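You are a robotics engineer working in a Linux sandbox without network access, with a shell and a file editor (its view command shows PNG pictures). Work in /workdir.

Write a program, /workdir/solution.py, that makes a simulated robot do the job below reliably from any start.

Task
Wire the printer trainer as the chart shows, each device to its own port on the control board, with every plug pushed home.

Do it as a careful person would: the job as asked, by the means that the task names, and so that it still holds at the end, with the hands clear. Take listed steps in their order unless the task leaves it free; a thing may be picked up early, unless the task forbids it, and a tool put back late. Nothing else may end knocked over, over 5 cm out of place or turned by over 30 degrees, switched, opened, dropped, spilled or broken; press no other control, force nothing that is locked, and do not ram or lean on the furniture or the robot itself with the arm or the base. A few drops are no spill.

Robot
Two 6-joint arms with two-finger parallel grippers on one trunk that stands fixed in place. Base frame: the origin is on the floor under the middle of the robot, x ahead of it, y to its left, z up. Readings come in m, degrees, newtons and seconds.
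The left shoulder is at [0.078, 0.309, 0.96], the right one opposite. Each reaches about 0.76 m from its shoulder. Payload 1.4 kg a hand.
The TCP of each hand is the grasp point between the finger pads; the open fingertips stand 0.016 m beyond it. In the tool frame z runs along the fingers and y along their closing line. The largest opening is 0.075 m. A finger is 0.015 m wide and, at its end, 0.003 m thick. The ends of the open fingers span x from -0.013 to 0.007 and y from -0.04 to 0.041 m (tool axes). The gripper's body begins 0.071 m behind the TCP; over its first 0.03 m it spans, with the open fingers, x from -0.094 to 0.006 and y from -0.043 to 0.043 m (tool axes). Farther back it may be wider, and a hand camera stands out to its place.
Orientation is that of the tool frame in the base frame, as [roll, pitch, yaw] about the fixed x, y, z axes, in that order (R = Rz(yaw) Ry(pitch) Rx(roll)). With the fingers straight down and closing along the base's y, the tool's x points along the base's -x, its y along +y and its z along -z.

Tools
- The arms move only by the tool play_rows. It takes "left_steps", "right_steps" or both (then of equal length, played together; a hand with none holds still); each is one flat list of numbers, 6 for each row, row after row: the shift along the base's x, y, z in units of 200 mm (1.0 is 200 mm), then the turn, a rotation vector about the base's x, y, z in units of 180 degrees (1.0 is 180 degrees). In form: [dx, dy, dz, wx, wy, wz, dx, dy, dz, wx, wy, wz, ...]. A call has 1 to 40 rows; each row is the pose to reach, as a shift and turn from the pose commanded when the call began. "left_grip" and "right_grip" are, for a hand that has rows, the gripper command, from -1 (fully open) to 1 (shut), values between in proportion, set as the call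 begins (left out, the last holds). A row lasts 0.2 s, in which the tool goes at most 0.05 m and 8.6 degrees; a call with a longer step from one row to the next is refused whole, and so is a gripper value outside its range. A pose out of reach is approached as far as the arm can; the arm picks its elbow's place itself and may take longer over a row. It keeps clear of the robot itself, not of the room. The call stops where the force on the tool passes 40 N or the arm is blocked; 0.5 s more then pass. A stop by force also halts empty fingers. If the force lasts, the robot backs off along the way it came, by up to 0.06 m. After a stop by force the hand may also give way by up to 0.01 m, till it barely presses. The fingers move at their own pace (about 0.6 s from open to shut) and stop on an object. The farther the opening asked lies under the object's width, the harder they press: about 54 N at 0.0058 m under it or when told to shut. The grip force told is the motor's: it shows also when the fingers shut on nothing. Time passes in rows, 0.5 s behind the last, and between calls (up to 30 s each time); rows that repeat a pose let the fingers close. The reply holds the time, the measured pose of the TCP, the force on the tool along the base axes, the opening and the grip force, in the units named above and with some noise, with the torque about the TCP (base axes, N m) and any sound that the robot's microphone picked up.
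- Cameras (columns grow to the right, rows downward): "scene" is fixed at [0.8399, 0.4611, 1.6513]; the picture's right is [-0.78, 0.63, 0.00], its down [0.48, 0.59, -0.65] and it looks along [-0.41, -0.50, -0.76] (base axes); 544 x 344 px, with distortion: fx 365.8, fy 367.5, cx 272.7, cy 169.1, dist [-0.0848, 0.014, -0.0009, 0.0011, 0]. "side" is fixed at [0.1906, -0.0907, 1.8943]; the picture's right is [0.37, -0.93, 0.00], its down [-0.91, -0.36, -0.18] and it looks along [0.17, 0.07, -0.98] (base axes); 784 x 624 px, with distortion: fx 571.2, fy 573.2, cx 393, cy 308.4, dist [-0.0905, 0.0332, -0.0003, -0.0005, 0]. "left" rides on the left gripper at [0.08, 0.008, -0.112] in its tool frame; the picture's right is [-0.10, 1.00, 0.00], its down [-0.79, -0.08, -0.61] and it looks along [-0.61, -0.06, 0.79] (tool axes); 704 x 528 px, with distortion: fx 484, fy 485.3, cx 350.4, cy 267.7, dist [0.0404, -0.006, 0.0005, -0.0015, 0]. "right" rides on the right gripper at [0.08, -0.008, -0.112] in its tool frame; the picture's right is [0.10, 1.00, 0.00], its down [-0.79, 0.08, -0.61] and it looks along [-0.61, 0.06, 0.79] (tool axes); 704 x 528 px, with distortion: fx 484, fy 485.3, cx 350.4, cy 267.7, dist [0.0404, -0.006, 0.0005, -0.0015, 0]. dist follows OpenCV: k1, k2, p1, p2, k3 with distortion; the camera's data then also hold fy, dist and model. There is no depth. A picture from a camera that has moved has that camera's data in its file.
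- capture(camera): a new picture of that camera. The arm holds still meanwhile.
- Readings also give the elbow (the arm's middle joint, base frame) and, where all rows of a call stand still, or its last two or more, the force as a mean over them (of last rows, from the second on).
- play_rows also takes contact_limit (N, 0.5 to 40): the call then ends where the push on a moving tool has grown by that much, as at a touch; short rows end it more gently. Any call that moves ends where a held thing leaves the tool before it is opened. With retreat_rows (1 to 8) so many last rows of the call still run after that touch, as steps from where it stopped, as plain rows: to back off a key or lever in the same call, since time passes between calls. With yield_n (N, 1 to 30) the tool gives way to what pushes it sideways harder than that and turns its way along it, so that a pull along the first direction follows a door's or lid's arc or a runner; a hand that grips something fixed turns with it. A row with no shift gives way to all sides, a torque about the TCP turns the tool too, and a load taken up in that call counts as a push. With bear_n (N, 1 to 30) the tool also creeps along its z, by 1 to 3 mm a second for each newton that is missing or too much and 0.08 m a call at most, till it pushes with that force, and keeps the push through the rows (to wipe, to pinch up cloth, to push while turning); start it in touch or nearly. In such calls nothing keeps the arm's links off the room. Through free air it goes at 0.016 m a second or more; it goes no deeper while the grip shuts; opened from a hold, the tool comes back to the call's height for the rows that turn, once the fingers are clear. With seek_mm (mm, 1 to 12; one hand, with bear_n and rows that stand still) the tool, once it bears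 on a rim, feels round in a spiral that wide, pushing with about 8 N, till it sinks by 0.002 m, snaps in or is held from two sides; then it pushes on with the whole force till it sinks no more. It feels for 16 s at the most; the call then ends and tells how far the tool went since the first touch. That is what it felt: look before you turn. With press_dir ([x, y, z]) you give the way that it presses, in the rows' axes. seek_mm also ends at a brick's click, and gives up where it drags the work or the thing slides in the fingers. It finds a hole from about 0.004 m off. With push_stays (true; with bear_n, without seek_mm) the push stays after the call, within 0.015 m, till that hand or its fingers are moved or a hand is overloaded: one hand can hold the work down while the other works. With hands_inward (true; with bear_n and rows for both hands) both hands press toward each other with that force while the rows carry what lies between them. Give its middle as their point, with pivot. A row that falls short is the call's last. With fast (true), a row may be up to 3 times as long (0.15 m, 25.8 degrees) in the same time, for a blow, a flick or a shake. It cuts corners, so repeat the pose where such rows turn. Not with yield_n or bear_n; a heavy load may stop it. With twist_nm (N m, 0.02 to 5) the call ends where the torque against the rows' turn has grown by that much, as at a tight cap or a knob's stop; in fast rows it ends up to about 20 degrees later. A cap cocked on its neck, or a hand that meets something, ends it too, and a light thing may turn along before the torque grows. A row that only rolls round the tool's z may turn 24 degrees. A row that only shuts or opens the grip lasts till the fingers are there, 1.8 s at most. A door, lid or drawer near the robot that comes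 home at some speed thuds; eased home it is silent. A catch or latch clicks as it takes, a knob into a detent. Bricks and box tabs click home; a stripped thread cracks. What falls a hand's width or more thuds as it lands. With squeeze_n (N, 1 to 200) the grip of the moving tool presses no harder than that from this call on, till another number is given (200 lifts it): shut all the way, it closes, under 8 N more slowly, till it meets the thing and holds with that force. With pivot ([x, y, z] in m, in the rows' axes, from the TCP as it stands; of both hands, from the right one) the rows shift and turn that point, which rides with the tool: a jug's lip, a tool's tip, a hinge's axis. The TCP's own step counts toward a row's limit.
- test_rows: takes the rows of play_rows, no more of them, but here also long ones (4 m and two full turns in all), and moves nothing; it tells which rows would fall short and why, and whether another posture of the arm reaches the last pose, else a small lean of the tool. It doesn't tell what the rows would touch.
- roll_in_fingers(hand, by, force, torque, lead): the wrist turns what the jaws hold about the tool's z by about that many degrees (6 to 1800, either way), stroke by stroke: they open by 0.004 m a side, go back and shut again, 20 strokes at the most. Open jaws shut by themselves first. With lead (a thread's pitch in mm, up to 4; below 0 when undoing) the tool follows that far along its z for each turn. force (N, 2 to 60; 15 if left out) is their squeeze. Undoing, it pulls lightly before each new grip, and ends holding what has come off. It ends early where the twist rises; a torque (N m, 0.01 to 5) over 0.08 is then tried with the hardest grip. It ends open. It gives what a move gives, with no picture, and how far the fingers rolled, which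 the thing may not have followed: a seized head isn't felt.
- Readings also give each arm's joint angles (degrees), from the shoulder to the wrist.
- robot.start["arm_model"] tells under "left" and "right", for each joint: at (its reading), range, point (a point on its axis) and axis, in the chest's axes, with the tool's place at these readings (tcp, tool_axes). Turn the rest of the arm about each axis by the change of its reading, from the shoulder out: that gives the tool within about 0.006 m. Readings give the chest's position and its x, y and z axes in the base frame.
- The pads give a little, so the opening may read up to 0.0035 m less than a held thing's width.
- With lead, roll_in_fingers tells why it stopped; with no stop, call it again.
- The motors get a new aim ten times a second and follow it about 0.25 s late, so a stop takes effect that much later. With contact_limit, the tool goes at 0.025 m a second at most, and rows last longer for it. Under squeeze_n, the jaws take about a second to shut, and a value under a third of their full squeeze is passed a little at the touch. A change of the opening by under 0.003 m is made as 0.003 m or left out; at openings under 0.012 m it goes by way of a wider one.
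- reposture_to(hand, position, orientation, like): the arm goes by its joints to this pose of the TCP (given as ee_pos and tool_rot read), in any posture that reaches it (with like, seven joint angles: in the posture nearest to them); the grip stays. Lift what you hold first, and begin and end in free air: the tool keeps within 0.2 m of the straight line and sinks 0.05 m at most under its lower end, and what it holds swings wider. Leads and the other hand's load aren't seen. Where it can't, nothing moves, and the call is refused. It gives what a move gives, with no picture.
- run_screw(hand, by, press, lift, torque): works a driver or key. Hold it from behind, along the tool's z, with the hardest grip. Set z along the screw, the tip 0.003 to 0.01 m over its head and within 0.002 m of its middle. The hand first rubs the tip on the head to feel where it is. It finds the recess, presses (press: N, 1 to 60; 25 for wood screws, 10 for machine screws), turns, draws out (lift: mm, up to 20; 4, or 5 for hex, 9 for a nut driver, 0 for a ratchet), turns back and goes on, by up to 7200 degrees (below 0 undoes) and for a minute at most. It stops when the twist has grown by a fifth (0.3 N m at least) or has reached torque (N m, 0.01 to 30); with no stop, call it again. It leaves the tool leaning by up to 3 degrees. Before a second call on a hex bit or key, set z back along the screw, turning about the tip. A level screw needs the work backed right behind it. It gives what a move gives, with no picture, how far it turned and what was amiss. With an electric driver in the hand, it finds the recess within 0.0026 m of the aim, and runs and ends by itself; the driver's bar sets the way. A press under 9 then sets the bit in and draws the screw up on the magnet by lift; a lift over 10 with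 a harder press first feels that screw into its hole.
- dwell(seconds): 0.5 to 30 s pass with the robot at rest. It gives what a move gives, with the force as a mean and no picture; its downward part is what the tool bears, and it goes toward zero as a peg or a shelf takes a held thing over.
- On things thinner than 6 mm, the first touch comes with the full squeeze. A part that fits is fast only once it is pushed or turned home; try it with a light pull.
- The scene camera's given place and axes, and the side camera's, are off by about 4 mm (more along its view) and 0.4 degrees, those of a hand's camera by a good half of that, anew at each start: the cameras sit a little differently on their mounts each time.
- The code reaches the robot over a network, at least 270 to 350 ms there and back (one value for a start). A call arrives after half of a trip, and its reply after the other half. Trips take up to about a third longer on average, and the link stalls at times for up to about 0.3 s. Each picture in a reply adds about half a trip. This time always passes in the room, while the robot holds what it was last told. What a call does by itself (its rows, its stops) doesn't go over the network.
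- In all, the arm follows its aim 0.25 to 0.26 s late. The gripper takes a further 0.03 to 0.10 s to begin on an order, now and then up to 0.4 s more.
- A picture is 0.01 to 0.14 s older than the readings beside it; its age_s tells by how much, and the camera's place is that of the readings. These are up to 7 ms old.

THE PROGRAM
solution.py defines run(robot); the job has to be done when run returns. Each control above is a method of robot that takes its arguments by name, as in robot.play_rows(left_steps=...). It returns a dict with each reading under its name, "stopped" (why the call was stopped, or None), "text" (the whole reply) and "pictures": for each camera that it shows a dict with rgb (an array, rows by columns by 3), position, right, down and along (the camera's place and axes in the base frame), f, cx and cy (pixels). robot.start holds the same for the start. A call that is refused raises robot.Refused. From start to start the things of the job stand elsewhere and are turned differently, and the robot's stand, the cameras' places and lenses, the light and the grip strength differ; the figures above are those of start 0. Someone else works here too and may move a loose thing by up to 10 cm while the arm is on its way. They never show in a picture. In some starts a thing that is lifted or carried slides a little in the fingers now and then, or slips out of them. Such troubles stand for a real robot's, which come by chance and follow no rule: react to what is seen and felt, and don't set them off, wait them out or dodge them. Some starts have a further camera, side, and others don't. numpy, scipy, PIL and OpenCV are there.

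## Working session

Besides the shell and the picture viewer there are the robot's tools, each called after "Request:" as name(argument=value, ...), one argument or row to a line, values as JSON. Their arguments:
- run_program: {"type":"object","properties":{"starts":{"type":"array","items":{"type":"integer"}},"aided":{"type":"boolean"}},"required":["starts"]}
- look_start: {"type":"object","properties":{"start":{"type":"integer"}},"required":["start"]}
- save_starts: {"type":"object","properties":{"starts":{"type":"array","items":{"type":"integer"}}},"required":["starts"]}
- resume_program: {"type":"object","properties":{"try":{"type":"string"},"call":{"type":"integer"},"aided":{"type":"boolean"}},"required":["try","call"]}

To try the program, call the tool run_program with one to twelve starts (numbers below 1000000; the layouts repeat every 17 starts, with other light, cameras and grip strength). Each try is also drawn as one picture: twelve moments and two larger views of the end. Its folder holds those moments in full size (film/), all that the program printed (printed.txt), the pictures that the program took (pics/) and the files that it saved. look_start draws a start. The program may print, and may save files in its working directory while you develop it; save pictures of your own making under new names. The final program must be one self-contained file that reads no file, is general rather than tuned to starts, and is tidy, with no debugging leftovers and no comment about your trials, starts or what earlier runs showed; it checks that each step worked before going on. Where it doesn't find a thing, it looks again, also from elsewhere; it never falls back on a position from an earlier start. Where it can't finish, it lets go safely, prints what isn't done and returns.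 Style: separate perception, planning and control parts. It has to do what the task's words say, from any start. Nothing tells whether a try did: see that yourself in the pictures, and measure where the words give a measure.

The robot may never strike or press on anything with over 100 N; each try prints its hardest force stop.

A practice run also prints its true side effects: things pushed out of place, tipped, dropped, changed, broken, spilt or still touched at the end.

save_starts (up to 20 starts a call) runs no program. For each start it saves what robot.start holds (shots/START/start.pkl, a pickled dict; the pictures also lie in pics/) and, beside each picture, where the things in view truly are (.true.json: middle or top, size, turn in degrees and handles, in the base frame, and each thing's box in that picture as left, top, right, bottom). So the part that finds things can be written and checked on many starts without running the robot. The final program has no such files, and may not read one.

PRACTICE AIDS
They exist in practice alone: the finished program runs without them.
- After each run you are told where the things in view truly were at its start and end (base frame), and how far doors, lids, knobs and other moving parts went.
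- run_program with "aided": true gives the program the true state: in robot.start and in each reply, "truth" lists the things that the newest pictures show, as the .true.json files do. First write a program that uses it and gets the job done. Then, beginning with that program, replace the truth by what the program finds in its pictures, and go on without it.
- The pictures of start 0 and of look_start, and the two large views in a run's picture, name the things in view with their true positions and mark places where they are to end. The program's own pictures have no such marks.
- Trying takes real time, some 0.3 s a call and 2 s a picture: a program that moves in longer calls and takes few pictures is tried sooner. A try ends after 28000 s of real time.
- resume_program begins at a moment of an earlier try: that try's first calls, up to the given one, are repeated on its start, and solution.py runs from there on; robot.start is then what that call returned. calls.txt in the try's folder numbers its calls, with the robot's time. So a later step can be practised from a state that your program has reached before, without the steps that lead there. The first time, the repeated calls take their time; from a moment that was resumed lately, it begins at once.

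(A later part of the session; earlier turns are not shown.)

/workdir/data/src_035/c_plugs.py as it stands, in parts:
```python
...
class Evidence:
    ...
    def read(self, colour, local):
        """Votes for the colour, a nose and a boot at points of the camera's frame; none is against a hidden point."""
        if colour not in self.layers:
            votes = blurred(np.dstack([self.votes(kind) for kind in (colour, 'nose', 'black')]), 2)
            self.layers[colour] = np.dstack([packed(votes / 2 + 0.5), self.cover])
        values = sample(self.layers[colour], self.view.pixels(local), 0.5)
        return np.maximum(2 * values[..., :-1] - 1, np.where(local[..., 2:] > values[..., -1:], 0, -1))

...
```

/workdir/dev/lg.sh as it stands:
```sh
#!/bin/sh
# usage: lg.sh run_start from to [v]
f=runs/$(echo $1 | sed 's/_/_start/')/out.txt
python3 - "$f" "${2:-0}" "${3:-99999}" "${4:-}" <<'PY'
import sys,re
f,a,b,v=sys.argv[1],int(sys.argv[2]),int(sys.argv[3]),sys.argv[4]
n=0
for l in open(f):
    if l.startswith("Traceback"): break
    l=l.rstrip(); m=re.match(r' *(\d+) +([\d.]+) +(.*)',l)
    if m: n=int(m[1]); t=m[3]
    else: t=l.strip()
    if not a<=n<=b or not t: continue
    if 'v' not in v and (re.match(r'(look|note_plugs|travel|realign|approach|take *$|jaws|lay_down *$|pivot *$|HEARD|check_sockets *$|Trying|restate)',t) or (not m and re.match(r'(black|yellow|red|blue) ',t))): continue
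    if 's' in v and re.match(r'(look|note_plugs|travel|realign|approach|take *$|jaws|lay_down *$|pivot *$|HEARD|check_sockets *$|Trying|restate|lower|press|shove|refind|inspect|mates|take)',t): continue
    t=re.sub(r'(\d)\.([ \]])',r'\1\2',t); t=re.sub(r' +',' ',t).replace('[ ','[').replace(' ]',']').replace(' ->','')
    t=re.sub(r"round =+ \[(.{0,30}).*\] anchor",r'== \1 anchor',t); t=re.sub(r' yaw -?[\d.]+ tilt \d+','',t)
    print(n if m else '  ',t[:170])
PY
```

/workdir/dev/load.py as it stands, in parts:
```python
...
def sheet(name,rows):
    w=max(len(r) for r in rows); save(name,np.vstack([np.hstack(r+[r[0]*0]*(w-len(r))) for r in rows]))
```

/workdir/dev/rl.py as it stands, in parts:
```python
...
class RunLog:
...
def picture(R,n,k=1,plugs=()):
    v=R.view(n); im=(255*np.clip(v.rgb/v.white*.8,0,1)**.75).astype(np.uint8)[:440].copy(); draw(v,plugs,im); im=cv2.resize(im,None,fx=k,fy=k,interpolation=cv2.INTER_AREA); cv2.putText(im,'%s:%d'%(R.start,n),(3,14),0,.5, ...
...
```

View /workdir/pics/m1.png

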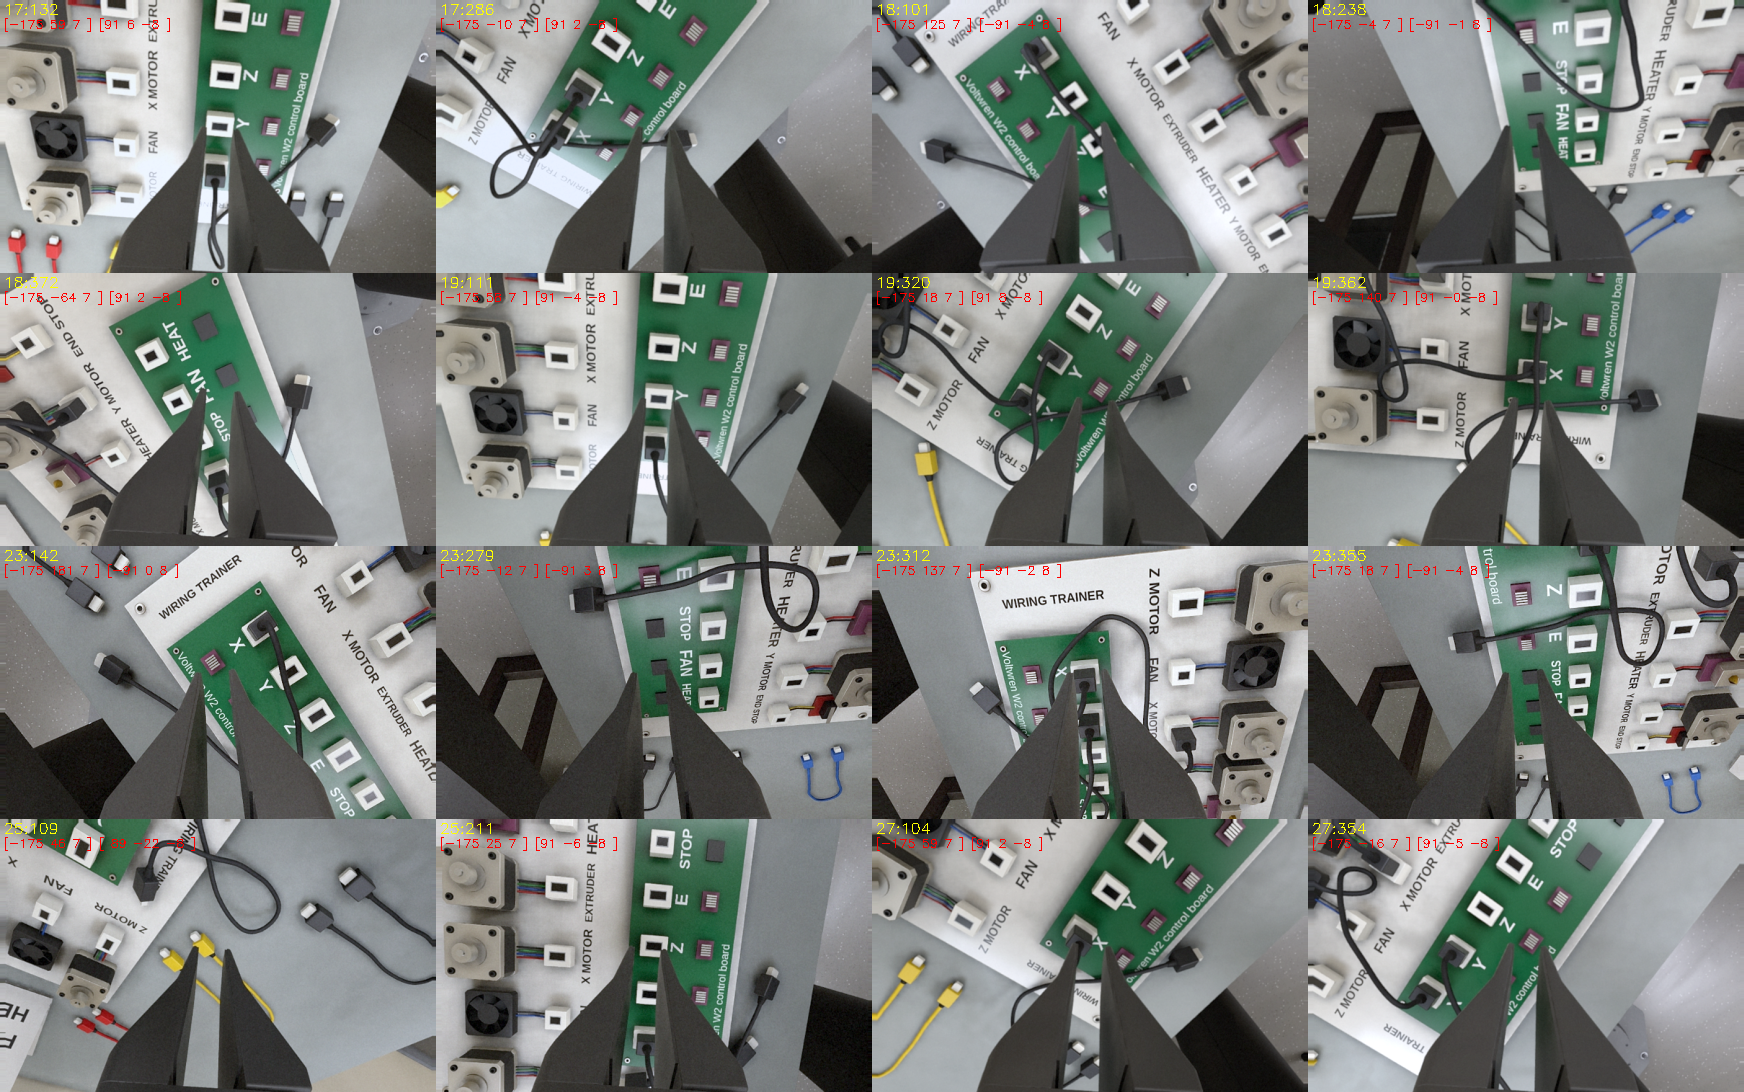

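```bash
cd /workdir; sh dev/lg.sh 035_17 310 428 | grep -E "inspect|enter|gauge|lower|sweep|push_home" | cut -c1-150; echo; sh dev/lg.sh 035_27 130 266 | grep -E "enter|gauge|push_home" | cut -c1-150
```

```text
320 inspect hold [-5.3 -0.2 16] 34.5 side q40.76 tip [-113.6 213.2 16.2] gap 10.9 [err [0.1 0.5 1]]
327 inspect hold [-5.3 -0.2 16.1] 34.4 side G q40.93 tip [-105.5 225.5 3.1] gap 10.9 [err [-0.9 2.6 0.9]]
327 gauge hold [-5.3 -0.2 16.1] 34.4 side G
331 inspect hold [-5.3 -0.2 15.9] 35.5 side G q40.15 tip [16.2 -104.6 35.3] gap 11.1 [err [1.4 -0 0.2]]
333 lower off [-0.4 1.3 0.1] F [-2.3 0 2.6]
335 enter Y MOTOR False [8.2 -11.3 2.1] TRUE [9 -15 10] slid 3 [8 11.3]
342 inspect hold [-4.9 -0.2 15.4] 34.4 side G q42.44 tip [-7.1 -81.5 12.9] gap 10.9 [err [-0.5 0 0.3]]
342 gauge hold [-4.9 -0.2 15.4] 34.4 side G
346 inspect hold [-4.9 -0.1 15.4] 34.8 side G q40.19 tip [19.7 -105.5 39.1] gap 10.9 [err [0.4 0.1 1]]
349 lower off [-1.5 -1.7 -2.1] F [-1.8 0.1 2.3]
353 enter Y MOTOR False [23.9 -27.9 5.4] TRUE none slid 5 [23.7 28.1]
360 inspect hold [-4.7 -0.2 15.3] 35.2 side G q41.95 tip [-12 -47.7 12.4] gap 10.9 [err [-1.4 -0.2 0.1]]
360 gauge hold [-4.7 -0.2 15.3] 35.2 side G
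364 sweep 1
369 inspect hold [-4.8 -0 15.3] 34.9 side G q38.36 tip [20.3 -106.7 37.6] gap 10.9 [err [-0.2 -0 0.6]]
373 lower off [-0.9 -2.7 -2.1] F [-2.9 0 2.6]
377 enter Y MOTOR False [24.4 -29.8 6.6] TRUE none slid 5 [24.2 30.1]
384 inspect hold [-4.7 -0.2 15.2] 31.6 side G q41.25 tip [-77 -95.2 22.4] gap 10.9 [err [-1.7 -0.7 1.1]]
384 gauge hold [-4.7 -0.2 15.2] 31.6 side G
388 sweep 2
393 inspect hold [-4.5 -0.3 14.8] 34.4 side G q39.13 tip [17.7 -105.5 37.4] gap 10.9 [err [0.2 0.2 1.3]]
396 lower off [-1.4 0.8 -1.2] F [-1.3 -0.4 1.6]
399 enter Y MOTOR False [-8.1 -17.9 -16.4] TRUE [-7 -17 -8] slid 3 [4.2 5.9]
407 inspect hold [-5.5 -0 16.3] 30.4 side G q36.13 tip [-7.4 -113 12] gap 10.9 [err [0.6 0.6 -0]]
407 gauge hold [-5.5 -0 16.3] 30.4 side G
411 sweep 3
416 inspect hold [-5.6 -0.1 16.3] 30.0 side G q39.81 tip [21.9 -104.8 39.7] gap 10.9 [err [1.3 -0.1 0.7]]
420 lower off [-0.6 -1 -1.5] F [0 0.5 1.7]
423 enter Y MOTOR True [4.2 0.1 -2.5] TRUE [1 0 6] slid 3 [1.1 2.1]
426 push_home SNAP TRUE [1 0 -0]

143 gauge hold [-5.2 0.2 15.7] 31.1 side G
152 enter X MOTOR False [23.1 -30.5 1.8] TRUE none slid 5 [22.9 30.7]
159 gauge hold [-5.2 0.1 15.5] 31.9 side G
170 enter X MOTOR False [-7.6 -19.2 -15.7] TRUE [-8 -19 -8] slid 3 [-0.4 2]
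177 gauge hold [-5.3 0.1 16.1] 34.3 side G
191 enter X MOTOR False [7 -16.1 -0.7] TRUE [9 -19 8] slid 3 [6.8 16.2]
198 gauge hold [-5.3 0.2 16.2] 27.9 side G
213 enter X MOTOR False [8.8 -16.2 0.2] TRUE [12 -20 8] slid 3 [8.6 16.2]
220 gauge hold [-5.3 0.1 15.8] 32.0 side G
237 enter X MOTOR False [22 -32.5 2] TRUE none slid 5 [21.8 32.9]
244 gauge hold [-5.3 0.3 16.2] 27.8 side G
261 enter X MOTOR True [3.2 1.7 -0.5] TRUE [1 -0 6] slid 5 [-0.3 0.9]
264 push_home SNAP TRUE [0 -0 -0]
```

```bash
cd /workdir; echo 17; sh dev/lg.sh 035_17 40 64 | cut -c1-140; echo 23; sh dev/lg.sh 035_23 45 70 | cut -c1-140; echo 25; sh dev/lg.sh 035_25 70 100 | cut -c1-140;  sh dev/lg.sh 035_25 255 280 | cut -c1-140; echo 19; sh dev/lg.sh 035_19 255 290 | grep -v -E "shove|press"| cut -c1-140
```

```text
17
40 search 2 views 3 found
40 choose_move left [-36 260 6] cost 5.7 [80 15 0] hold [1.5 0 13.1] 75.9 open 41
44 refind black [-36 259 6] [-100 -1 1] q0.87/ [err [-0.5 -0.4 0.5]]
47 refind black [-37 259 6] [-100 -1 1] q0.77/ [err [-1.2 0.3 0.5]]
49 lower off [-1.6 0.9 -1.2] F [-0.7 0 2.4]
53 inspect hold [1.4 0.2 13] 75.8 G q46.63 tip [-44.7 242.5 29.5] gap 15.9 [err [-0.8 -0.8 0.2]]
53 take gap 15.9
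57 inspect hold [1.4 0.1 13] 76.2 G q48.42 tip [-26.6 210.5 7.3] gap 15.9 [err [0 -0.7 2.3]]
57 !! shove a pose is out of reach
59 shove 0.0 off [-0.1 -1.1 3.6] [40 14 -0] F [0.3 -0.3 3.3]
59 sink 11 False
23
48 refind black [-35 295 7] [-113 1 1] q0.92/ [err [-0.3 2.3 0.7]]
51 refind black [-35 295 7] [-113 1 1] q0.85/ [err [0.1 2.2 0.7]]
55 lower off [-0.5 -0.4 0.2] F [-0.8 -0.3 2.1]
59 inspect hold [2.6 0.2 13] 76.1 G q46.93 tip [-41.9 278.3 42] gap 16.0 [err [-0.7 1.8 -1]]
59 take gap 16.0
63 inspect hold [8.5 -0.3 8.4] 112.6 q31.37 tip [-28.3 198.4 21.9] gap 15.5 [err [-3.5 -10.3 9.3]]
64 shove 3.0 off [0.7 -0.9 12.6] [75 -24 0] F [-4.5 5.1 7.2]
65 feel -0.8 wall [-28 200 6] 90
67 shove 2.2 off [3 -3.9 0.1] [75 -23 -0] F [0.3 0.2 -3.5]
68 shove 1.3 off [4.4 -3.6 -1.4] [75 -24 -1] F [0.2 0.1 -2.8]
69 shove 1.0 off [3.9 -2.5 -0.3] [75 -23 -1] F [0.2 0.7 -3.6]
70 shove 1.0 off [-0.1 -7.4 -0.1] [75 -9 -0] F [4.6 -4 -2.4]
70 swivel goal 21 hold [-10 -0.3 23.4] 20.6
25
74 shove 0.0 off [-1 -2 12.5] [90 2 0] F [-1.7 -1.7 7.7]
74 sink 24 True
76 inspect hold [-10.1 0.2 19.2] 4.4 G q41.16 tip [-133.5 223 -0] gap 15.9 [err [-0.4 1.9 0.9]]
76 gauge hold [-10.1 0.2 19.2] 4.4 G
78 lay_out [-175 46 7] [89 -22 -8]
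83 inspect hold [-10.1 0.2 19.4] 3.3 G q40.47 tip [-53.6 119.7 37.6] gap 15.9 [err [-0.1 3.4 -1.4]]
87 lower off [0.6 0.6 -0.1] F [-2 -0.6 1.8]
88 press 1 tip [-60.2 119.7 32.8]
89 press 1 tip [-59.1 119.6 33.1]
90 shove 5.2 off [-12.9 -12.2 -9] [90 -1 3] F [-4.6 -4.1 1.4]
91 enter port X False [-11.4 -10.8 -14.2] TRUE [-11 -14 -3] slid 5 [-2.6 -3]
96 shove 0.0 off [-0.2 0.2 11.4] [90 -1 3] F [-0.5 0.4 7.7]
96 sink 27 True
98 inspect hold [-8.7 0.4 16.5] 1.5 G q40.09 tip [-13.3 133.7 11.9] gap 15.9 [err [-0.5 0.9 -0.1]]
98 gauge hold [-8.7 0.4 16.5] 1.5 G
98 !! insert the plug is tipped too far to be seen well
100 shove 0.0 off [1.1 0.8 5] [121 25 0] F [0 -0.6 1.6]
100 sink 11 False
255 shove 2.6 off [0.8 0.9 -0] [90 0 -0] F [-4.9 -4.1 -0.2]
255 swivel goal 21 hold [-8.3 -0.2 13.6] 27.8
258 inspect hold [-10.3 -0.2 11.6] 35.7 q43.23 tip [-43.2 209.2 19.5] gap 15.9 [err [-0.3 0.8 1.1]]
262 shove 0.0 off [0.3 -0.1 15.9] [90 1 -0] F [0 0.2 8.8]
262 sink 20 True
264 inspect hold [-10.5 -0.5 11.7] 35.2 G q41.37 tip [-7.2 181.7 13.5] gap 15.9 [err [-0.4 0.3 1]]
264 gauge hold [-10.5 -0.5 11.7] 35.2 G
269 inspect hold [-10.4 -0.3 11.8] 35.0 G q43.09 tip [-8 207.5 8.5] gap 15.9 [err [0.1 1 0.2]]
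270 shove 3.0 off [-2.5 0.6 -1.7] [90 0 0] F [4 8.1 -1.9]
271 feel 0.5 wall [-9 200 4] 90
273 shove 2.2 off [0.9 3 1.4] [90 2 -0] F [-6.5 -5.7 0.1]
274 shove 2.8 off [1.5 1.8 3.2] [90 3 -1] F [-7 -5.5 0.3]
275 shove 3.2 off [-0.7 0.3 0.4] [90 4 -0] F [-6.4 -5.3 0.8]
275 swivel goal 18 hold [-11.3 -0.3 11.2] 23.0
278 inspect hold [-13.2 0.1 9.9] 28.8 q41.45 tip [-8.2 211.9 14.3] gap 15.9 [err [-0.2 0.7 0.4]]
19
258 inspect hold [-9.3 -0.1 19.4] 12.2 G q43.26 tip [-51.4 76.8 41.6] gap 15.9 [err [-0 1.5 -2.5]]
261 lower off [-0.4 -0.1 -0.1] F [-1.6 -0.3 2.3]
263 enter port Y False [-1.9 8.3 -2.6] TRUE [-4 8 8] slid 3 [8 1.8]
268 sink 27 True
270 inspect hold [-7.6 -0.2 16.3] 9.8 G q43.50 tip [-6.3 87.6 13] gap 15.9 [err [-0.4 0.1 0.4]]
270 gauge hold [-7.6 -0.2 16.3] 9.8 G
274 inspect hold [-3.6 0.1 10.6] 60.2 q45.03 tip [-53.4 59.7 57.2] gap 15.9 [err [-1.7 -3.6 6.8]]
278 sink 33 True
280 inspect hold [-7.4 -0.2 16.6] 10.5 G q46.68 tip [-76.2 144 23.7] gap 15.9 [err [-1.4 0.3 1.3]]
280 gauge hold [-7.4 -0.2 16.6] 10.5 G
284 inspect hold [-7.3 -0 16.7] 10.0 G q45.28 tip [-30.4 208.4 2.8] gap 15.9 [err [-1.4 -0.3 2.6]]
286 feel 1.0 wall [-28 200 5] 90
288 swivel goal 21 hold [-7.3 -0 16.7] 10.0
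```

```bash
cd /workdir; sed -n 222,280p src/a_models.py; sed -n 268,283p src/e_planning.py
```

```text
    back = unit(frame[:3, 2] * [1, 1, 0]) * length * np.cos(CHART_SLOPE)
    steps = np.linspace(0, length, count + 1)
    faces = [carry(frame, grid([0], [-half, half], steps[i:i + 2])) for i in range(count)]
    return [np.r_[face, face + back] for face in faces]


# ---------------------------------------------------------------------------------------- scene

@dataclass(eq=False)
class Plug:
    """A loose plug as last seen."""
    colour: str
    frame: np.ndarray
    quality: float = 0.0

    def middle(self):
        return plug_middle(self.frame)

    def solid(self):
        return carry(self.frame, np.r_[corners(*body_box(self.colour)), corners(*nose_box(self.colour))])


@dataclass
class Hold:
    """A plug in the fingers: the middle of its body in the tool frame, and its angle from the fingers.

    The angle is positive with the nose toward the camera's side.
    """
    colour: str
    middle: np.ndarray
    angle: float
    sideways: bool = False  # held by its wide faces
    gauged: bool = False  # its distance from the camera is known well

    def middles(self, steps):
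        return SWIVEL + about(1, steps[..., 3]) @ (self.middle - SWIVEL) + steps[..., :3]

    def frame(self, steps=np.zeros(4)):
        """The plug's pose in the tool frame, after it has slid by steps[:3] and swivelled by steps[3]."""
        turn = about(1, self.angle + steps[..., 3]) @ about(2, self.sideways * np.pi / 2)
        return pose(self.middles(steps), turn) @ pose([0, 0, BODY_LENGTH / 2])

    def moved(self, step):
        return Hold(self.colour, self.middles(step), self.angle + step[3], self.sideways)

    def turned(self, angle):
        return self.moved(np.array([0, 0, 0, angle - self.angle]))

    def tip(self):
        return carry(self.frame(), [[0, 0, NOSE_LENGTH]])[0]

    def lip(self, angle):
        """The middle of the nose's last edge on the camera's side, with the plug swivelled to these angles."""
        corner = np.array([nose_box(self.colour)[1, int(self.sideways)], 0, BODY_LENGTH / 2 + NOSE_LENGTH])
        return self.middles(np.multiply.outer(angle - self.angle, [0, 0, 0, 1])) + about(1, angle) @ corner

    def width(self):
        return PLUG_THICKNESS if self.sideways else plug_width(self.colour)

    first, last = (shifted(WALLS.against(hold, stage), ways * back) for stage, back in ((hold.angle, 7 * MM), (angle, 1 * MM)))
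    lever = (first[:, :3, :3] @ (SWIVEL - lip))[:, 2]
    costs = room.strain(first) + room.strain(last) + bias(first) + 20 * (1 - (ways * WALLS.normal).sum(1))
    costs += 8 * norm(WALLS.spot - start, axis=1) + 2 * norm(WALLS.spot - socket.mouth, axis=1)
    costs += ramp(lever, 15 * MM, 0) * np.interp(WALLS.slide, [2 * MM, 4 * MM], [5, 2]) + 1.5 * (WALLS.slide < 2.2 * MM)
    costs += tether(first @ hold.frame(), anchor) + 2.5 * (hold.sideways and hold.colour == 'black') * (WALLS.slide < 3 * MM)
    usable = np.flatnonzero(np.isfinite(costs))
    walls, first, last = WALLS[usable], first[usable], last[usable]
    run_up = walls.spot[:, None] + grid(np.arange(6, 40, 6), [-8, 0, 8], [-2]) * MM @ np.swapaxes(about(2, walls.heading), 1, 2)
    hand = np.minimum(*(room.clearance(tools, hold.width()) for tools in (first, last)))
    plug = room.relief.clearance(carry(first, Plug(hold.colour, hold.frame()).solid())).min(1)
    free = np.min([hand, plug + 3 * MM, room.relief.clearance(run_up[:, 3:9]).min(1)], 0)
    costs[usable] += np.where(free > 0, 2 * ramp(free, 4 * MM, 0) + 3 * crowding(run_up).mean(1), np.inf)
    return costs.min(), WALLS[costs.argmin()]
```

```bash
cd /workdir; grep -n "^def \|^class " src/c_plugs.py; sed -n '/^def fit_hold/,/^def /p' src/c_plugs.py; python3 dev/rl.py 3 0.8 035_23 59 63 035_19 270 274 035_25 83 98
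```

```text
5:def plate_white(view):
17:def colour_maps(view, white):
34:class Evidence:
109:def climb(score, spread, rounds=10, count=160, start=None):
125:def find_chart(sights):
147:def blocked(points, eyes, box):
156:class Block:
195:class PlugModel:
259:def resting(frames, model, relief):
267:def refine_plug(colour, frame, sights, relief, spread=(2 * MM, 9 * DEG), rounds=8):
280:def realign_plug(plug, sight):
291:def fit_plug(colour, middle, sights, relief):
309:def blob_votes(sight, colour, points):
321:def showing_best(sights, point):
326:def find_plugs(colour, sights, points, relief, most):
347:def resting_places(relief, low, high, height):
358:class HeldPicture:
415:def fit_hold(hold, sight, floor=None):
451:def seated_quality(socket, sights):
def fit_hold(hold, sight, floor=None):
    """How a plug sits in the fingers, given how it last did; also the quality of the fit.

    A picture tells little of its distance, which is gauged by the height of a floor that the nose stands on.
    The hold stays gauged unless the plug has slid.
    """
    picture, tool = HeldPicture(sight.view, sight.white), sight.view.tool
    nose = corners(*nose_box(hold.colour))

    def steps(changes):
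        """Steps for changes across the picture, aside and in angle; also how far they go along the line of sight."""
        flat, depth = np.c_[changes[:, :2] @ picture.axes, changes[:, 2]], np.zeros(len(changes))
        if floor is not None:
            lowest = carry(tool @ hold.frame(flat), nose)[..., 2].min(1)
            depth = (floor - 0.4 * MM - lowest) / (tool[2, :3] @ picture.ray)
        middles = hold.middles(flat) - picture.eye
        flat[:, :3] += middles * (depth / (middles @ picture.ray))[:, None]
        return flat, depth

    def score(changes):
        moves, depth = steps(changes)
        stayed, slid = (-0.5 * ((changes / spread) ** 2).sum(1) for spread in HOLD_SPREADS)
        prior = np.logaddexp(stayed + 3 * hold.gauged, slid) - 0.5 * (depth / (7 * MM)) ** 2
        return picture.score(hold, hold.frame(moves)) + prior

    seeds = grid(np.arange(-16, 16.1, 0.4) * MM, np.array([-1, 0, 1]) * MM - hold.middle[1], np.arange(-9, 115, 3) * DEG - hold.angle)
    scores, fits = score(seeds), []
    for _ in range(4):
        start = seeds[scores.argmax()]
        fits.append(climb(score, [0.4 * MM, 0.5 * MM, 2 * DEG], 5, 80, start))
        scores[abs(seeds[:, 2] - start[2]) < 8 * DEG] = -99
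    found = hold.moved(steps(max(fits, key=lambda fit: fit[1])[0][None])[0][0])
    found.gauged = floor is not None or hold.gauged and norm(found.tip() - hold.tip()) < 3 * MM
    return found, picture.score(found, found.frame()[None])[0]


def seated_quality(socket, sights):Traceback (most recent call last):
  File "/workdir/dev/rl.py", line 28, in <module>
    else: ims.append(picture(R,int(a),k))
                     ~~~~~~~^^^^^^^^^^^^
  File "/workdir/dev/rl.py", line 23, in picture
    v=R.view(n); im=(255*np.clip(v.rgb/v.white*.8,0,1)**.75).astype(np.uint8)[:440].copy(); draw(v,plugs,im); im=cv2.resize(im,None,fx=k,fy=k,interpolation=cv2.INTER_AREA); cv2.putText(im,'%s:%d'%(R.start,n),(3,14),0,.5,(255,255,0),1); return im
  File "/workdir/dev/rl.py", line 16, in view
    e=s.entry(n); f=s.F[n]; d=json.load(open(f[:-3]+'json')); d['rgb']=np.array(Image.open(f).convert('RGB')); v=View(d); v.raw=v.pose
  File "/workdir/dev/rl.py", line 10, in entry
    def entry(s,n): return s.L[s.idx[n]]
                               ~~~~~^^^
KeyError: 270
```

View /workdir/pics/m1.png

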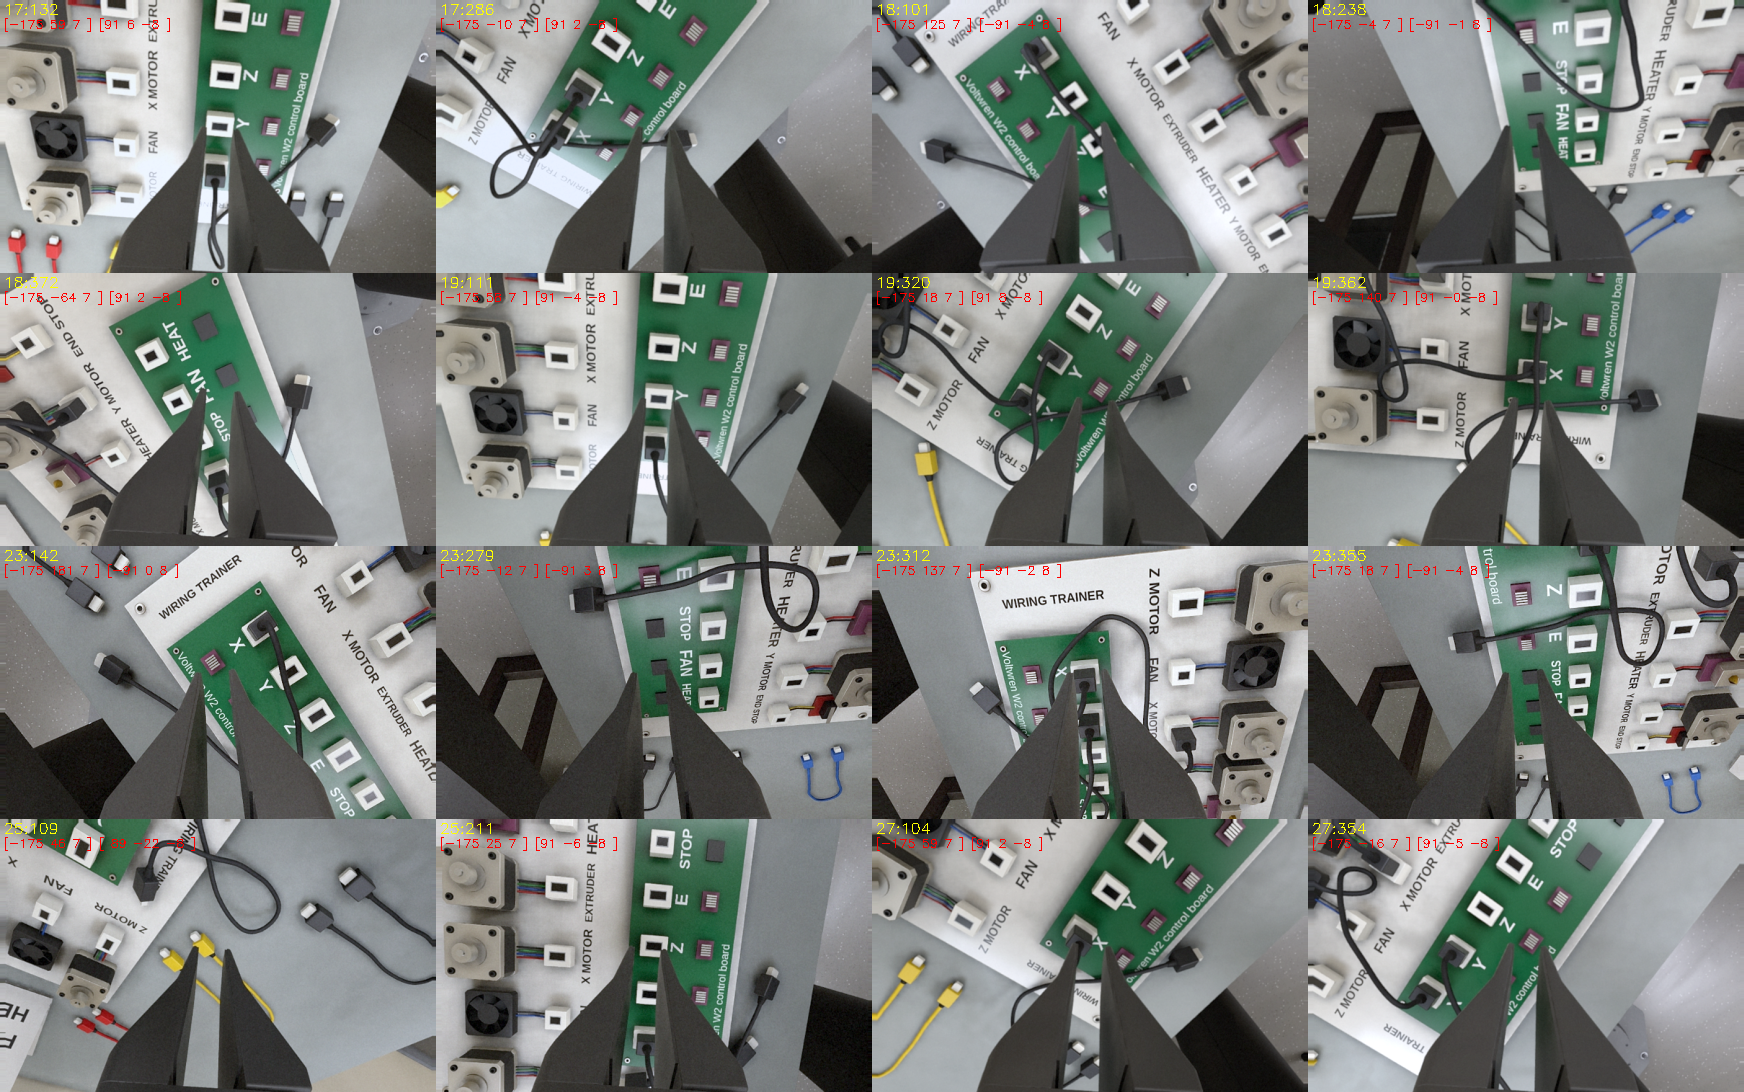

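```bash
cd /workdir; sed -n '/^class HeldPicture/,/^def fit_hold/p' src/c_plugs.py; grep -n HOLD_SPREADS src/*.py | head -2; cat > dev/hc.py <<'EOF'
import sys; a=sys.argv[1:]; sys.argv=['x']
exec(open('/workdir/dev/rl.py').read())
ims=[]
for x in a[1:]:
    if '_' in x: R=RunLog(x)
    else:
        n=max(k for k in R.idx if k<=int(x)); im=picture(R,n,1)[150:400,230:480].copy(); im=cv2.resize(im,None,fx=1.4,fy=1.4,interpolation=cv2.INTER_CUBIC); cv2.putText(im,'%s:%d'%(R.start,n),(3,14),0,.5,(255,255,0),1); ims.append(im)
c=int(a[0]); ims+=[0*ims[0]]*(-len(ims)%c)
sheet('/workdir/pics/m1.png',[ims[i:i+c] for i in range(0,len(ims),c)])
EOF
python3 dev/hc.py 4 035_23 59 63 035_19 270 274
```

```text
class HeldPicture:
    """The picture of a held plug, squared up to the fingers: its rows follow each other from tail to nose."""
    STEP, REACH = 0.2 * MM, np.array([40, 14]) * MM
    ROUNDING, CHAMFER, MARGIN = 1.1 * MM, 1.4 * MM, 1.2 * MM

    def __init__(self, view, white):
        self.eye = carry(inv(view.tool), [view.pose[:3, 3]])[0]
        self.ray = unit((PINCH - self.eye) * [1, 0, 1])
        self.axes = np.array([np.cross([0, 1, 0], self.ray), [0, 1, 0]])
        rows, columns = (np.arange(-reach, reach, self.STEP) for reach in self.REACH)
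        pixels = view.project(carry(view.tool, PINCH + grid(rows, columns) @ self.axes)).reshape(len(rows), -1, 2)
        image = np.log(sample((view.rgb / white).astype(np.float32), pixels) + np.float32(0.06))
        down = np.gradient(cv2.GaussianBlur(image, (0, 0), 3, sigmaY=1.2), axis=0)
        aside = np.gradient(cv2.GaussianBlur(image, (0, 0), 1.2, sigmaY=6), axis=1)
        self.edge, self.side, self.rise = (np.log1p(100 * step) / 3 for step in (
            norm(down, axis=-1), norm(aside, axis=-1), np.maximum(down.max(-1), 0)))
        self.unrest = np.cumsum(self.edge - 0.15, 0) / 50
        self.pale = ramp(blurred(image.min(-1), 2), -1.2, -0.6)

    def score(self, hold, frames):
        """Log likelihood of the plug's poses in the tool frame: edges where it has them, even faces between."""
        halves = [box(hold.colour)[1, :2][::-1 if hold.sideways else 1] for box in (body_box, nose_box)]
        (deep, wide), (thick, slim) = halves
        r, c, m = self.ROUNDING, self.CHAMFER, self.MARGIN
        # Seen from the side: the corners of the body and of the nose's end, the near ones first, and the nose's root.
        profile = np.r_[grid([deep - r, r - deep], [0], [-r, r - BODY_LENGTH]),
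                        grid([thick - c, c - thick], [0], [NOSE_LENGTH - c]), [[thick, 0, 0]]]
        local = np.swapaxes(carry(frames @ pose(turn=about(2, -np.pi / 2 * hold.sideways)), profile) - self.eye, 0, 1)
        scale = (PINCH - self.eye) @ self.ray / (local @ self.ray)
        rows, middles = local @ self.axes[0] * scale, local[..., 1] * scale + self.eye[1]

        def at(image, row, corner, offsets):
            columns = middles[corner, :, None] + scale[corner, :, None] * offsets
            places = np.stack([columns, row[:, None] + 0 * columns], -1)
            return sample(image, (places + self.REACH[::-1]) / self.STEP).mean(1)

        def unrest(upper, lower, *where):
            return (at(self.unrest, upper - m, *where) - at(self.unrest, lower + m, *where)) * (upper - lower > 2 * m)

        both, rim = np.array([-1, 1]), 0.8 * MM
        spine, shoulders = both * (slim - 2 * MM), both * (wide + max(slim, 3.6 * MM)) / 2
        tip, root = np.maximum(rows[4], rows[5]) + c, np.maximum(rows[0] + rim, rows[6])
        front, rear = np.maximum(rows[0], rows[2]) + rim, np.minimum(rows[1], rows[3]) - rim
        brow, heel = rows[0] + 0.8 * rim, rows[1] - 0.8 * rim
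        edges = (6 * at(self.edge, tip, 4, spine) + 10 * at(self.rise, root, 0, spine)
                 + 8 * at(self.edge, front, 0, shoulders) + 6 * at(self.edge, rear, 3, shoulders)
                 + 5.5 * at(self.edge, heel, 1, spine) + 4 * at(self.side, (tip + root) / 2, 6, both * slim)
                 + 7.5 * ramp(heel - rear, 1 * MM, 2.5 * MM) * (at(self.edge, heel, 1, shoulders) - 0.74)
                 + 8 * ramp(front - brow, 1 * MM, 2.5 * MM) * (at(self.edge, brow, 0, np.r_[spine, shoulders]) - 0.33))
        uneven = (4.7 * unrest(brow, heel, 0, np.r_[spine, shoulders]) + 4.3 * unrest(front, brow, 2, shoulders)
                  + 13 * unrest(heel, rear, 3, shoulders) + 7.4 * unrest(tip, root, 6, spine))
        return edges - uneven + 2 * at(self.pale, (tip + root) / 2, 6, spine) - 10.5 * at(self.pale, rear + m, 3, shoulders)


HOLD_SPREADS = np.array([[1.5 * MM, 0.7 * MM, 3 * DEG], [5 * MM, 1.5 * MM, 28 * DEG]])  # if it has stayed, or slid


def fit_hold(hold, sight, floor=None):
src/c_plugs.py:412:HOLD_SPREADS = np.array([[1.5 * MM, 0.7 * MM, 3 * DEG], [5 * MM, 1.5 * MM, 28 * DEG]])  # if it has stayed, or slid
src/c_plugs.py:436:        stayed, slid = (-0.5 * ((changes / spread) ** 2).sum(1) for spread in HOLD_SPREADS)
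```

View /workdir/pics/m1.png

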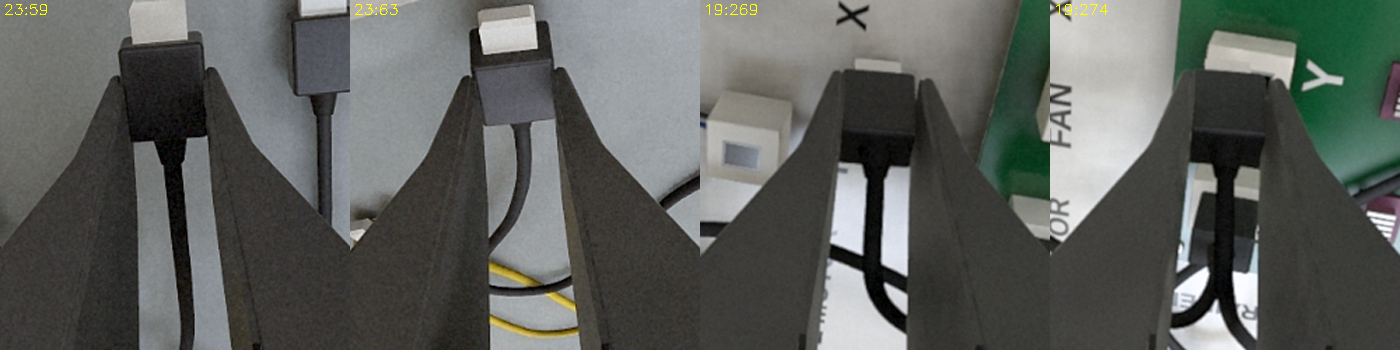

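```bash
cd /workdir; sh dev/lg.sh 035_23 59 63 v | cut -c1-140; echo 19; sh dev/lg.sh 035_19 54 82 | cut -c1-140; echo 27; sh dev/lg.sh 035_27 286 318 | cut -c1-140; echo 25; sh dev/lg.sh 035_25 120 140 | cut -c1-140; cat dev/piv2.py; grep -n "^PLATE\|^BOARD\|^SWIVEL\|^PINCH\|^MOTOR\|^FINGER\|NOSE_LENGTH =\|^BODY" src/a_models.py
```

```text
59 look left [-32 300 54] [66 14 0] UNREG share 0.00 step 0.0
59 inspect hold [2.6 0.2 13] 76.1 G q46.93 tip [-41.9 278.3 42] gap 16.0 [err [-0.7 1.8 -1]]
59 take gap 16.0
59 pivot
63 look left [-23 220 34] [75 -24 -0] share 0.86 step 1.3
63 inspect hold [8.5 -0.3 8.4] 112.6 q31.37 tip [-28.3 198.4 21.9] gap 15.5 [err [-3.5 -10.3 9.3]]
19
54 inspect hold [4.5 0.5 13.8] 76.3 q45.97 tip [-112 259.8 37.1] gap 15.5 [err [-2.2 2.8 4.1]]
54 take gap 15.5
58 inspect hold [5 0.3 13.1] 79.8 q43.70 tip [-106.3 206 1.3] gap 15.5 [err [-0.2 2.1 -0.4]]
59 shove 3.0 off [0.6 1.7 2.9] [90 -35 -1] F [2.4 6.9 -3.2]
60 feel 1.8 wall [-102 200 6] 90
62 shove 2.2 off [-1.1 3.4 5] [90 -35 -0] F [2.2 5.6 -1.8]
63 shove 2.7 off [-1.3 0.8 6] [90 -35 -0] F [1.7 4 -0.7]
64 shove 2.8 off [-0.9 -15.2 -5.6] [89 -25 0] F [-1.9 -3.8 2.5]
64 swivel goal 21 hold [-6 0.3 21.3] 22.8
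67 inspect hold [5.4 0.1 7.8] 99.2 q43.71 tip [-100 178.4 28.2] gap 15.9 [err [0.4 -0.3 0.9]]
71 inspect hold [5.3 0.1 7.7] 99.4 q41.83 tip [-6.9 210.8 6.2] gap 15.9 [err [-0 -0.9 1.8]]
72 shove 3.0 off [0.4 -0.5 -1.1] [90 -35 -0] F [4.7 5 -0.4]
73 feel -0.5 wall [-9 200 5] 90
75 shove 2.2 off [-0.4 2.7 -4.1] [90 -35 -0] F [4.4 7.1 -3.6]
76 shove 2.7 off [-1.7 2.1 -4.8] [90 -35 -0] F [3.7 6.6 -3]
77 shove 3.1 off [-3.5 1.5 -4.1] [91 -35 0] F [2.5 6 -2.4]
78 shove 3.3 off [-3.1 -1.2 -5.3] [90 -34 1] F [2.6 4.9 -2.9]
79 shove 3.1 off [-0.4 -3.6 0.5] [90 -28 0] F [-3 0.2 1.7]
80 shove 2.7 off [0.5 -2.6 0.4] [90 -9 -0] F [-3.9 -3.1 0.8]
80 swivel goal 21 hold [-3.9 0.1 19.7] 30.4
27
289 lower off [0.8 -1.6 1.9] F [-6.5 -6.7 3.8]
293 inspect hold [2.6 0.1 10.6] 85.0 G q49.73 tip [-133 231.5 45.1] gap 16.1 [err [0.7 0.1 2.2]]
293 take gap 16.1
297 inspect hold [2.7 0.1 10.4] 86.3 G q47.29 tip [-122.3 209.5 3.5] gap 16.1 [err [-0.3 1.7 0.6]]
298 shove 3.0 off [2.5 0.4 2.3] [90 -35 -1] F [3.2 5.2 -3.3]
299 feel 0.4 wall [-121 200 6] 90
301 shove 2.2 off [2.1 2.5 5] [90 -35 -1] F [3.2 3.6 -2]
302 shove 2.6 off [2.2 -2.4 5.8] [90 -35 -0] F [3.6 3.2 -1.7]
303 shove 2.3 off [2.9 -10.4 -2.2] [89 -24 -0] F [-4.3 -2.6 2.2]
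303 swivel goal 21 hold [-5.2 0.1 17.9] 28.3
306 inspect hold [2.8 0.2 8.2] 96.4 q47.53 tip [-115.6 184.7 24.2] gap 16.1 [err [-0.3 -0.2 1.7]]
311 inspect hold [2.9 0.1 8.2] 97.0 q44.57 tip [-101 210.4 6.3] gap 16.1 [err [-1.1 -0.6 1.6]]
312 shove 3.0 off [1.4 -0.5 1] [90 -35 -0] F [3.5 5.3 -2.7]
313 feel -0.5 wall [-102 200 5] 90
315 shove 2.2 off [1.1 3 0.1] [90 -35 -1] F [2.5 4.8 -2.3]
316 shove 2.9 off [0.4 2 -0.5] [91 -35 -0] F [1 4.6 -4.7]
317 shove 3.3 off [-0.2 2.2 0.2] [90 -35 -0] F [5.7 6.3 -3.7]
318 shove 3.6 off [-1 1.6 0.5] [91 -35 -0] F [4.9 6.5 -4.6]
25
121 lower off [-0.2 2.5 2] F [-2.7 -4.4 4.8]
125 inspect hold [3.1 0.3 9.6] 93.6 G q50.17 tip [-103.6 291.3 27.9] gap 16.1 [err [0.2 3.3 1.1]]
125 take gap 16.1
129 inspect hold [3.3 0.3 9.5] 94.7 G q44.33 tip [-118.1 211.1 2] gap 16.1 [err [-1.2 3.8 -0.1]]
130 shove 3.0 off [2.5 3.7 3.2] [90 -36 -1] F [2.9 8.2 -3.4]
131 feel 4.0 wall [-121 200 6] 90
133 shove 2.2 off [2.5 2.8 4.4] [90 -36 -1] F [1.5 5.3 -1.8]
134 shove 2.8 off [2.6 -0.1 4.7] [90 -35 -0] F [2.5 5 -0.9]
135 shove 2.8 off [-4.5 -10.3 -2.1] [89 -33 2] F [2.7 4.1 -2.6]
136 shove 1.4 off [-1 -12.2 -0.9] [90 -5 1] F [-2.8 -5.4 0.1]
136 swivel goal 21 hold [-10.3 0.3 18.3] 5.7
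139 inspect hold [3.4 0.3 5.6] 114.5 q51.41 tip [-119.9 180.9 51.1] gap 16.1 [err [0.2 -0.1 2.2]]
139 !! pivot this hand cannot get the plug to its socket
exec(open('/workdir/dev/load.py').read())
import re
num=lambda s:np.array([float(x) for x in s.split()])
rows=[]
for f in sorted(glob.glob('runs/%s_start*/out.txt'%sys.argv[1])):
    L=open(f).read().split('\n'); last=None; goal=None; wall=''
    for l in L:
        m=re.search(r'look -> (\w)\w+ \[(.*?)\] \[(.*?)\]',l)
        if m: arm=m[1].upper(); R=hand_turn(*num(m[3])*DEG)
        m=re.search(r'feel -> (\S+) wall \[(.*?)\] (\S+)',l)
        if m: z=float(m[2].split()[2]); wall='p' if z<10 else 'b' if z<20 else 'm'; sh=[]; start=last; felt=m[1]
        m=re.search(r'shove -> (\S+) off \[(.*?)\] \[(.*?)\]',l)
        if m and wall: sh.append('%.1f/%+.0f'%(float(m[1]),num(m[2])[2]))
        m=re.search(r'swivel -> goal (\S+) hold \[.*?\] (\S+)',l)
        if m: goal=(float(m[1]),float(m[2]))
        m=re.search(r'inspect -> hold \[(.*?)\] (\S+)( side)?( G)?',l)
        if m:
            e=re.search(r'err \[(.*?)\]',l)
            last=(num(m[1]),float(m[2]),bool(m[3]),bool(m[4]),None if not e else num(m[1])-R.T@num(e[1]),None if not e else num(e[1]))
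            if goal:
                if start[4] is not None and last[4] is not None and wall=='p' and not last[2]:
                    pred=Hold('black',start[0]*MM,start[1]*DEG).turned(last[1]*DEG).middle/MM
                    rows.append((last[1]-goal[0]>12,'%s %s %s %.0f%s>%.0f kin %.0f felt %s errz0 %+.1f slid %s | %s'%(f[14:-8],l.split()[0],arm,start[1],'G'*start[3],last[1],goal[1],felt,start[5][2],(last[4]-pred)[[0,2]].round(),' '.join(sh))))
                goal=None; wall=''
for k in (True,False):
    print('--'); [print(r[1]) for r in rows if r[0]==k][:0] if k else [print(r[1]) for r in rows[::2] if r[0]==k]
111:PLATE = np.array([[-135, -200, 0], [135, 200, 12]]) * MM
112:BOARD = np.array([[-125.1, -150, 12], [-35.05, 150, 22.1]]) * MM
113:MOTOR = np.array([[60, -21, 12], [102.5, 21, 47]]) * MM  # behind a socket at y = 0
330:FINGERS_DOWN = np.diag([-1.0, 1.0, -1.0])
332:FINGER = np.array([[16, 3, -9], [0, 5.5, -22], [-14, 9, -35], [-48, 23, -70], [-71, 25, -94]]) * MM
333:FINGER_EDGE = 6 * MM
335:PINCH = np.array([-2, 0, 9]) * MM  # middle of the finger pads' ends
336:SWIVEL = np.array([-8, 0, 7]) * MM  # a lightly held plug turns about this point
```

```bash
cd /workdir; sed -n 276,292p src/c_plugs.py; sed -n 276,287p src/g_task.py; cat dev/ed.py
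```

```text
    step, value = climb(score, np.repeat(spread, 3), rounds, 120)
    return Plug(colour, nudged(middle, step) @ back, value)


def realign_plug(plug, sight):
    """The plug shifted over the table to where this picture shows it; its quality is that in this picture."""
    def score(steps):
        frames = shifted(plug.frame, np.c_[steps, np.zeros(len(steps))])
        return MODELS[plug.colour].score(frames, [sight], plug.middle()) - 0.06 * np.log1p((norm(steps, axis=1) / (5 * MM)) ** 2)

    seeds = grid(*[np.arange(-36, 37, 3) * MM] * 2)
    step, value = climb(score, [2 * MM] * 2, 4, start=seeds[score(seeds).argmax()])
    return Plug(plug.colour, shifted(plug.frame, [*step, 0]), value)


def fit_plug(colour, middle, sights, relief):
    """The plug that fits best with its body about a point, however it is turned."""
        return found[0] if found else seen

    def approach(self, plug, grasp, sockets, anchor):
        """Brings the open fingers just over a plug, following it if it shifts; gives the plug and its grasp."""
        arm, room, height = self.arm, Room(self.arm.calibration, self.relief(plug)), 32 * MM
        arm.travel(room.relief, grasp.above(height), FREE_HEIGHT, opening=grasp.opening)
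        for _ in range(0 if grasp.by_cable else 7):
            arm.relax()
            seen, now = self.refind(plug, self.look()), arm.tool()
            self.scene.loose[self.scene.loose.index(plug)] = seen
            plug, shift, turned = seen, seen.middle() - plug.middle(), not np.allclose(seen.frame[:3, :3], plug.frame[:3, :3])
            grasp.tool = shifted(grasp.tool, shift)
def edit(path,*pairs):
    path='/workdir/'+path; s=open(path).read()
    for a,b in zip(pairs[::2],pairs[1::2]):
        if isinstance(a,tuple):
            i=s.index(a[0]); j=s.index(a[1],i+1) if a[1] else len(s); s=s[:i]+b+s[j:]
        else:
            assert s.count(a)==1,(path,s.count(a),a); s=s.replace(a,b)
    open(path,'w').write(s)
```

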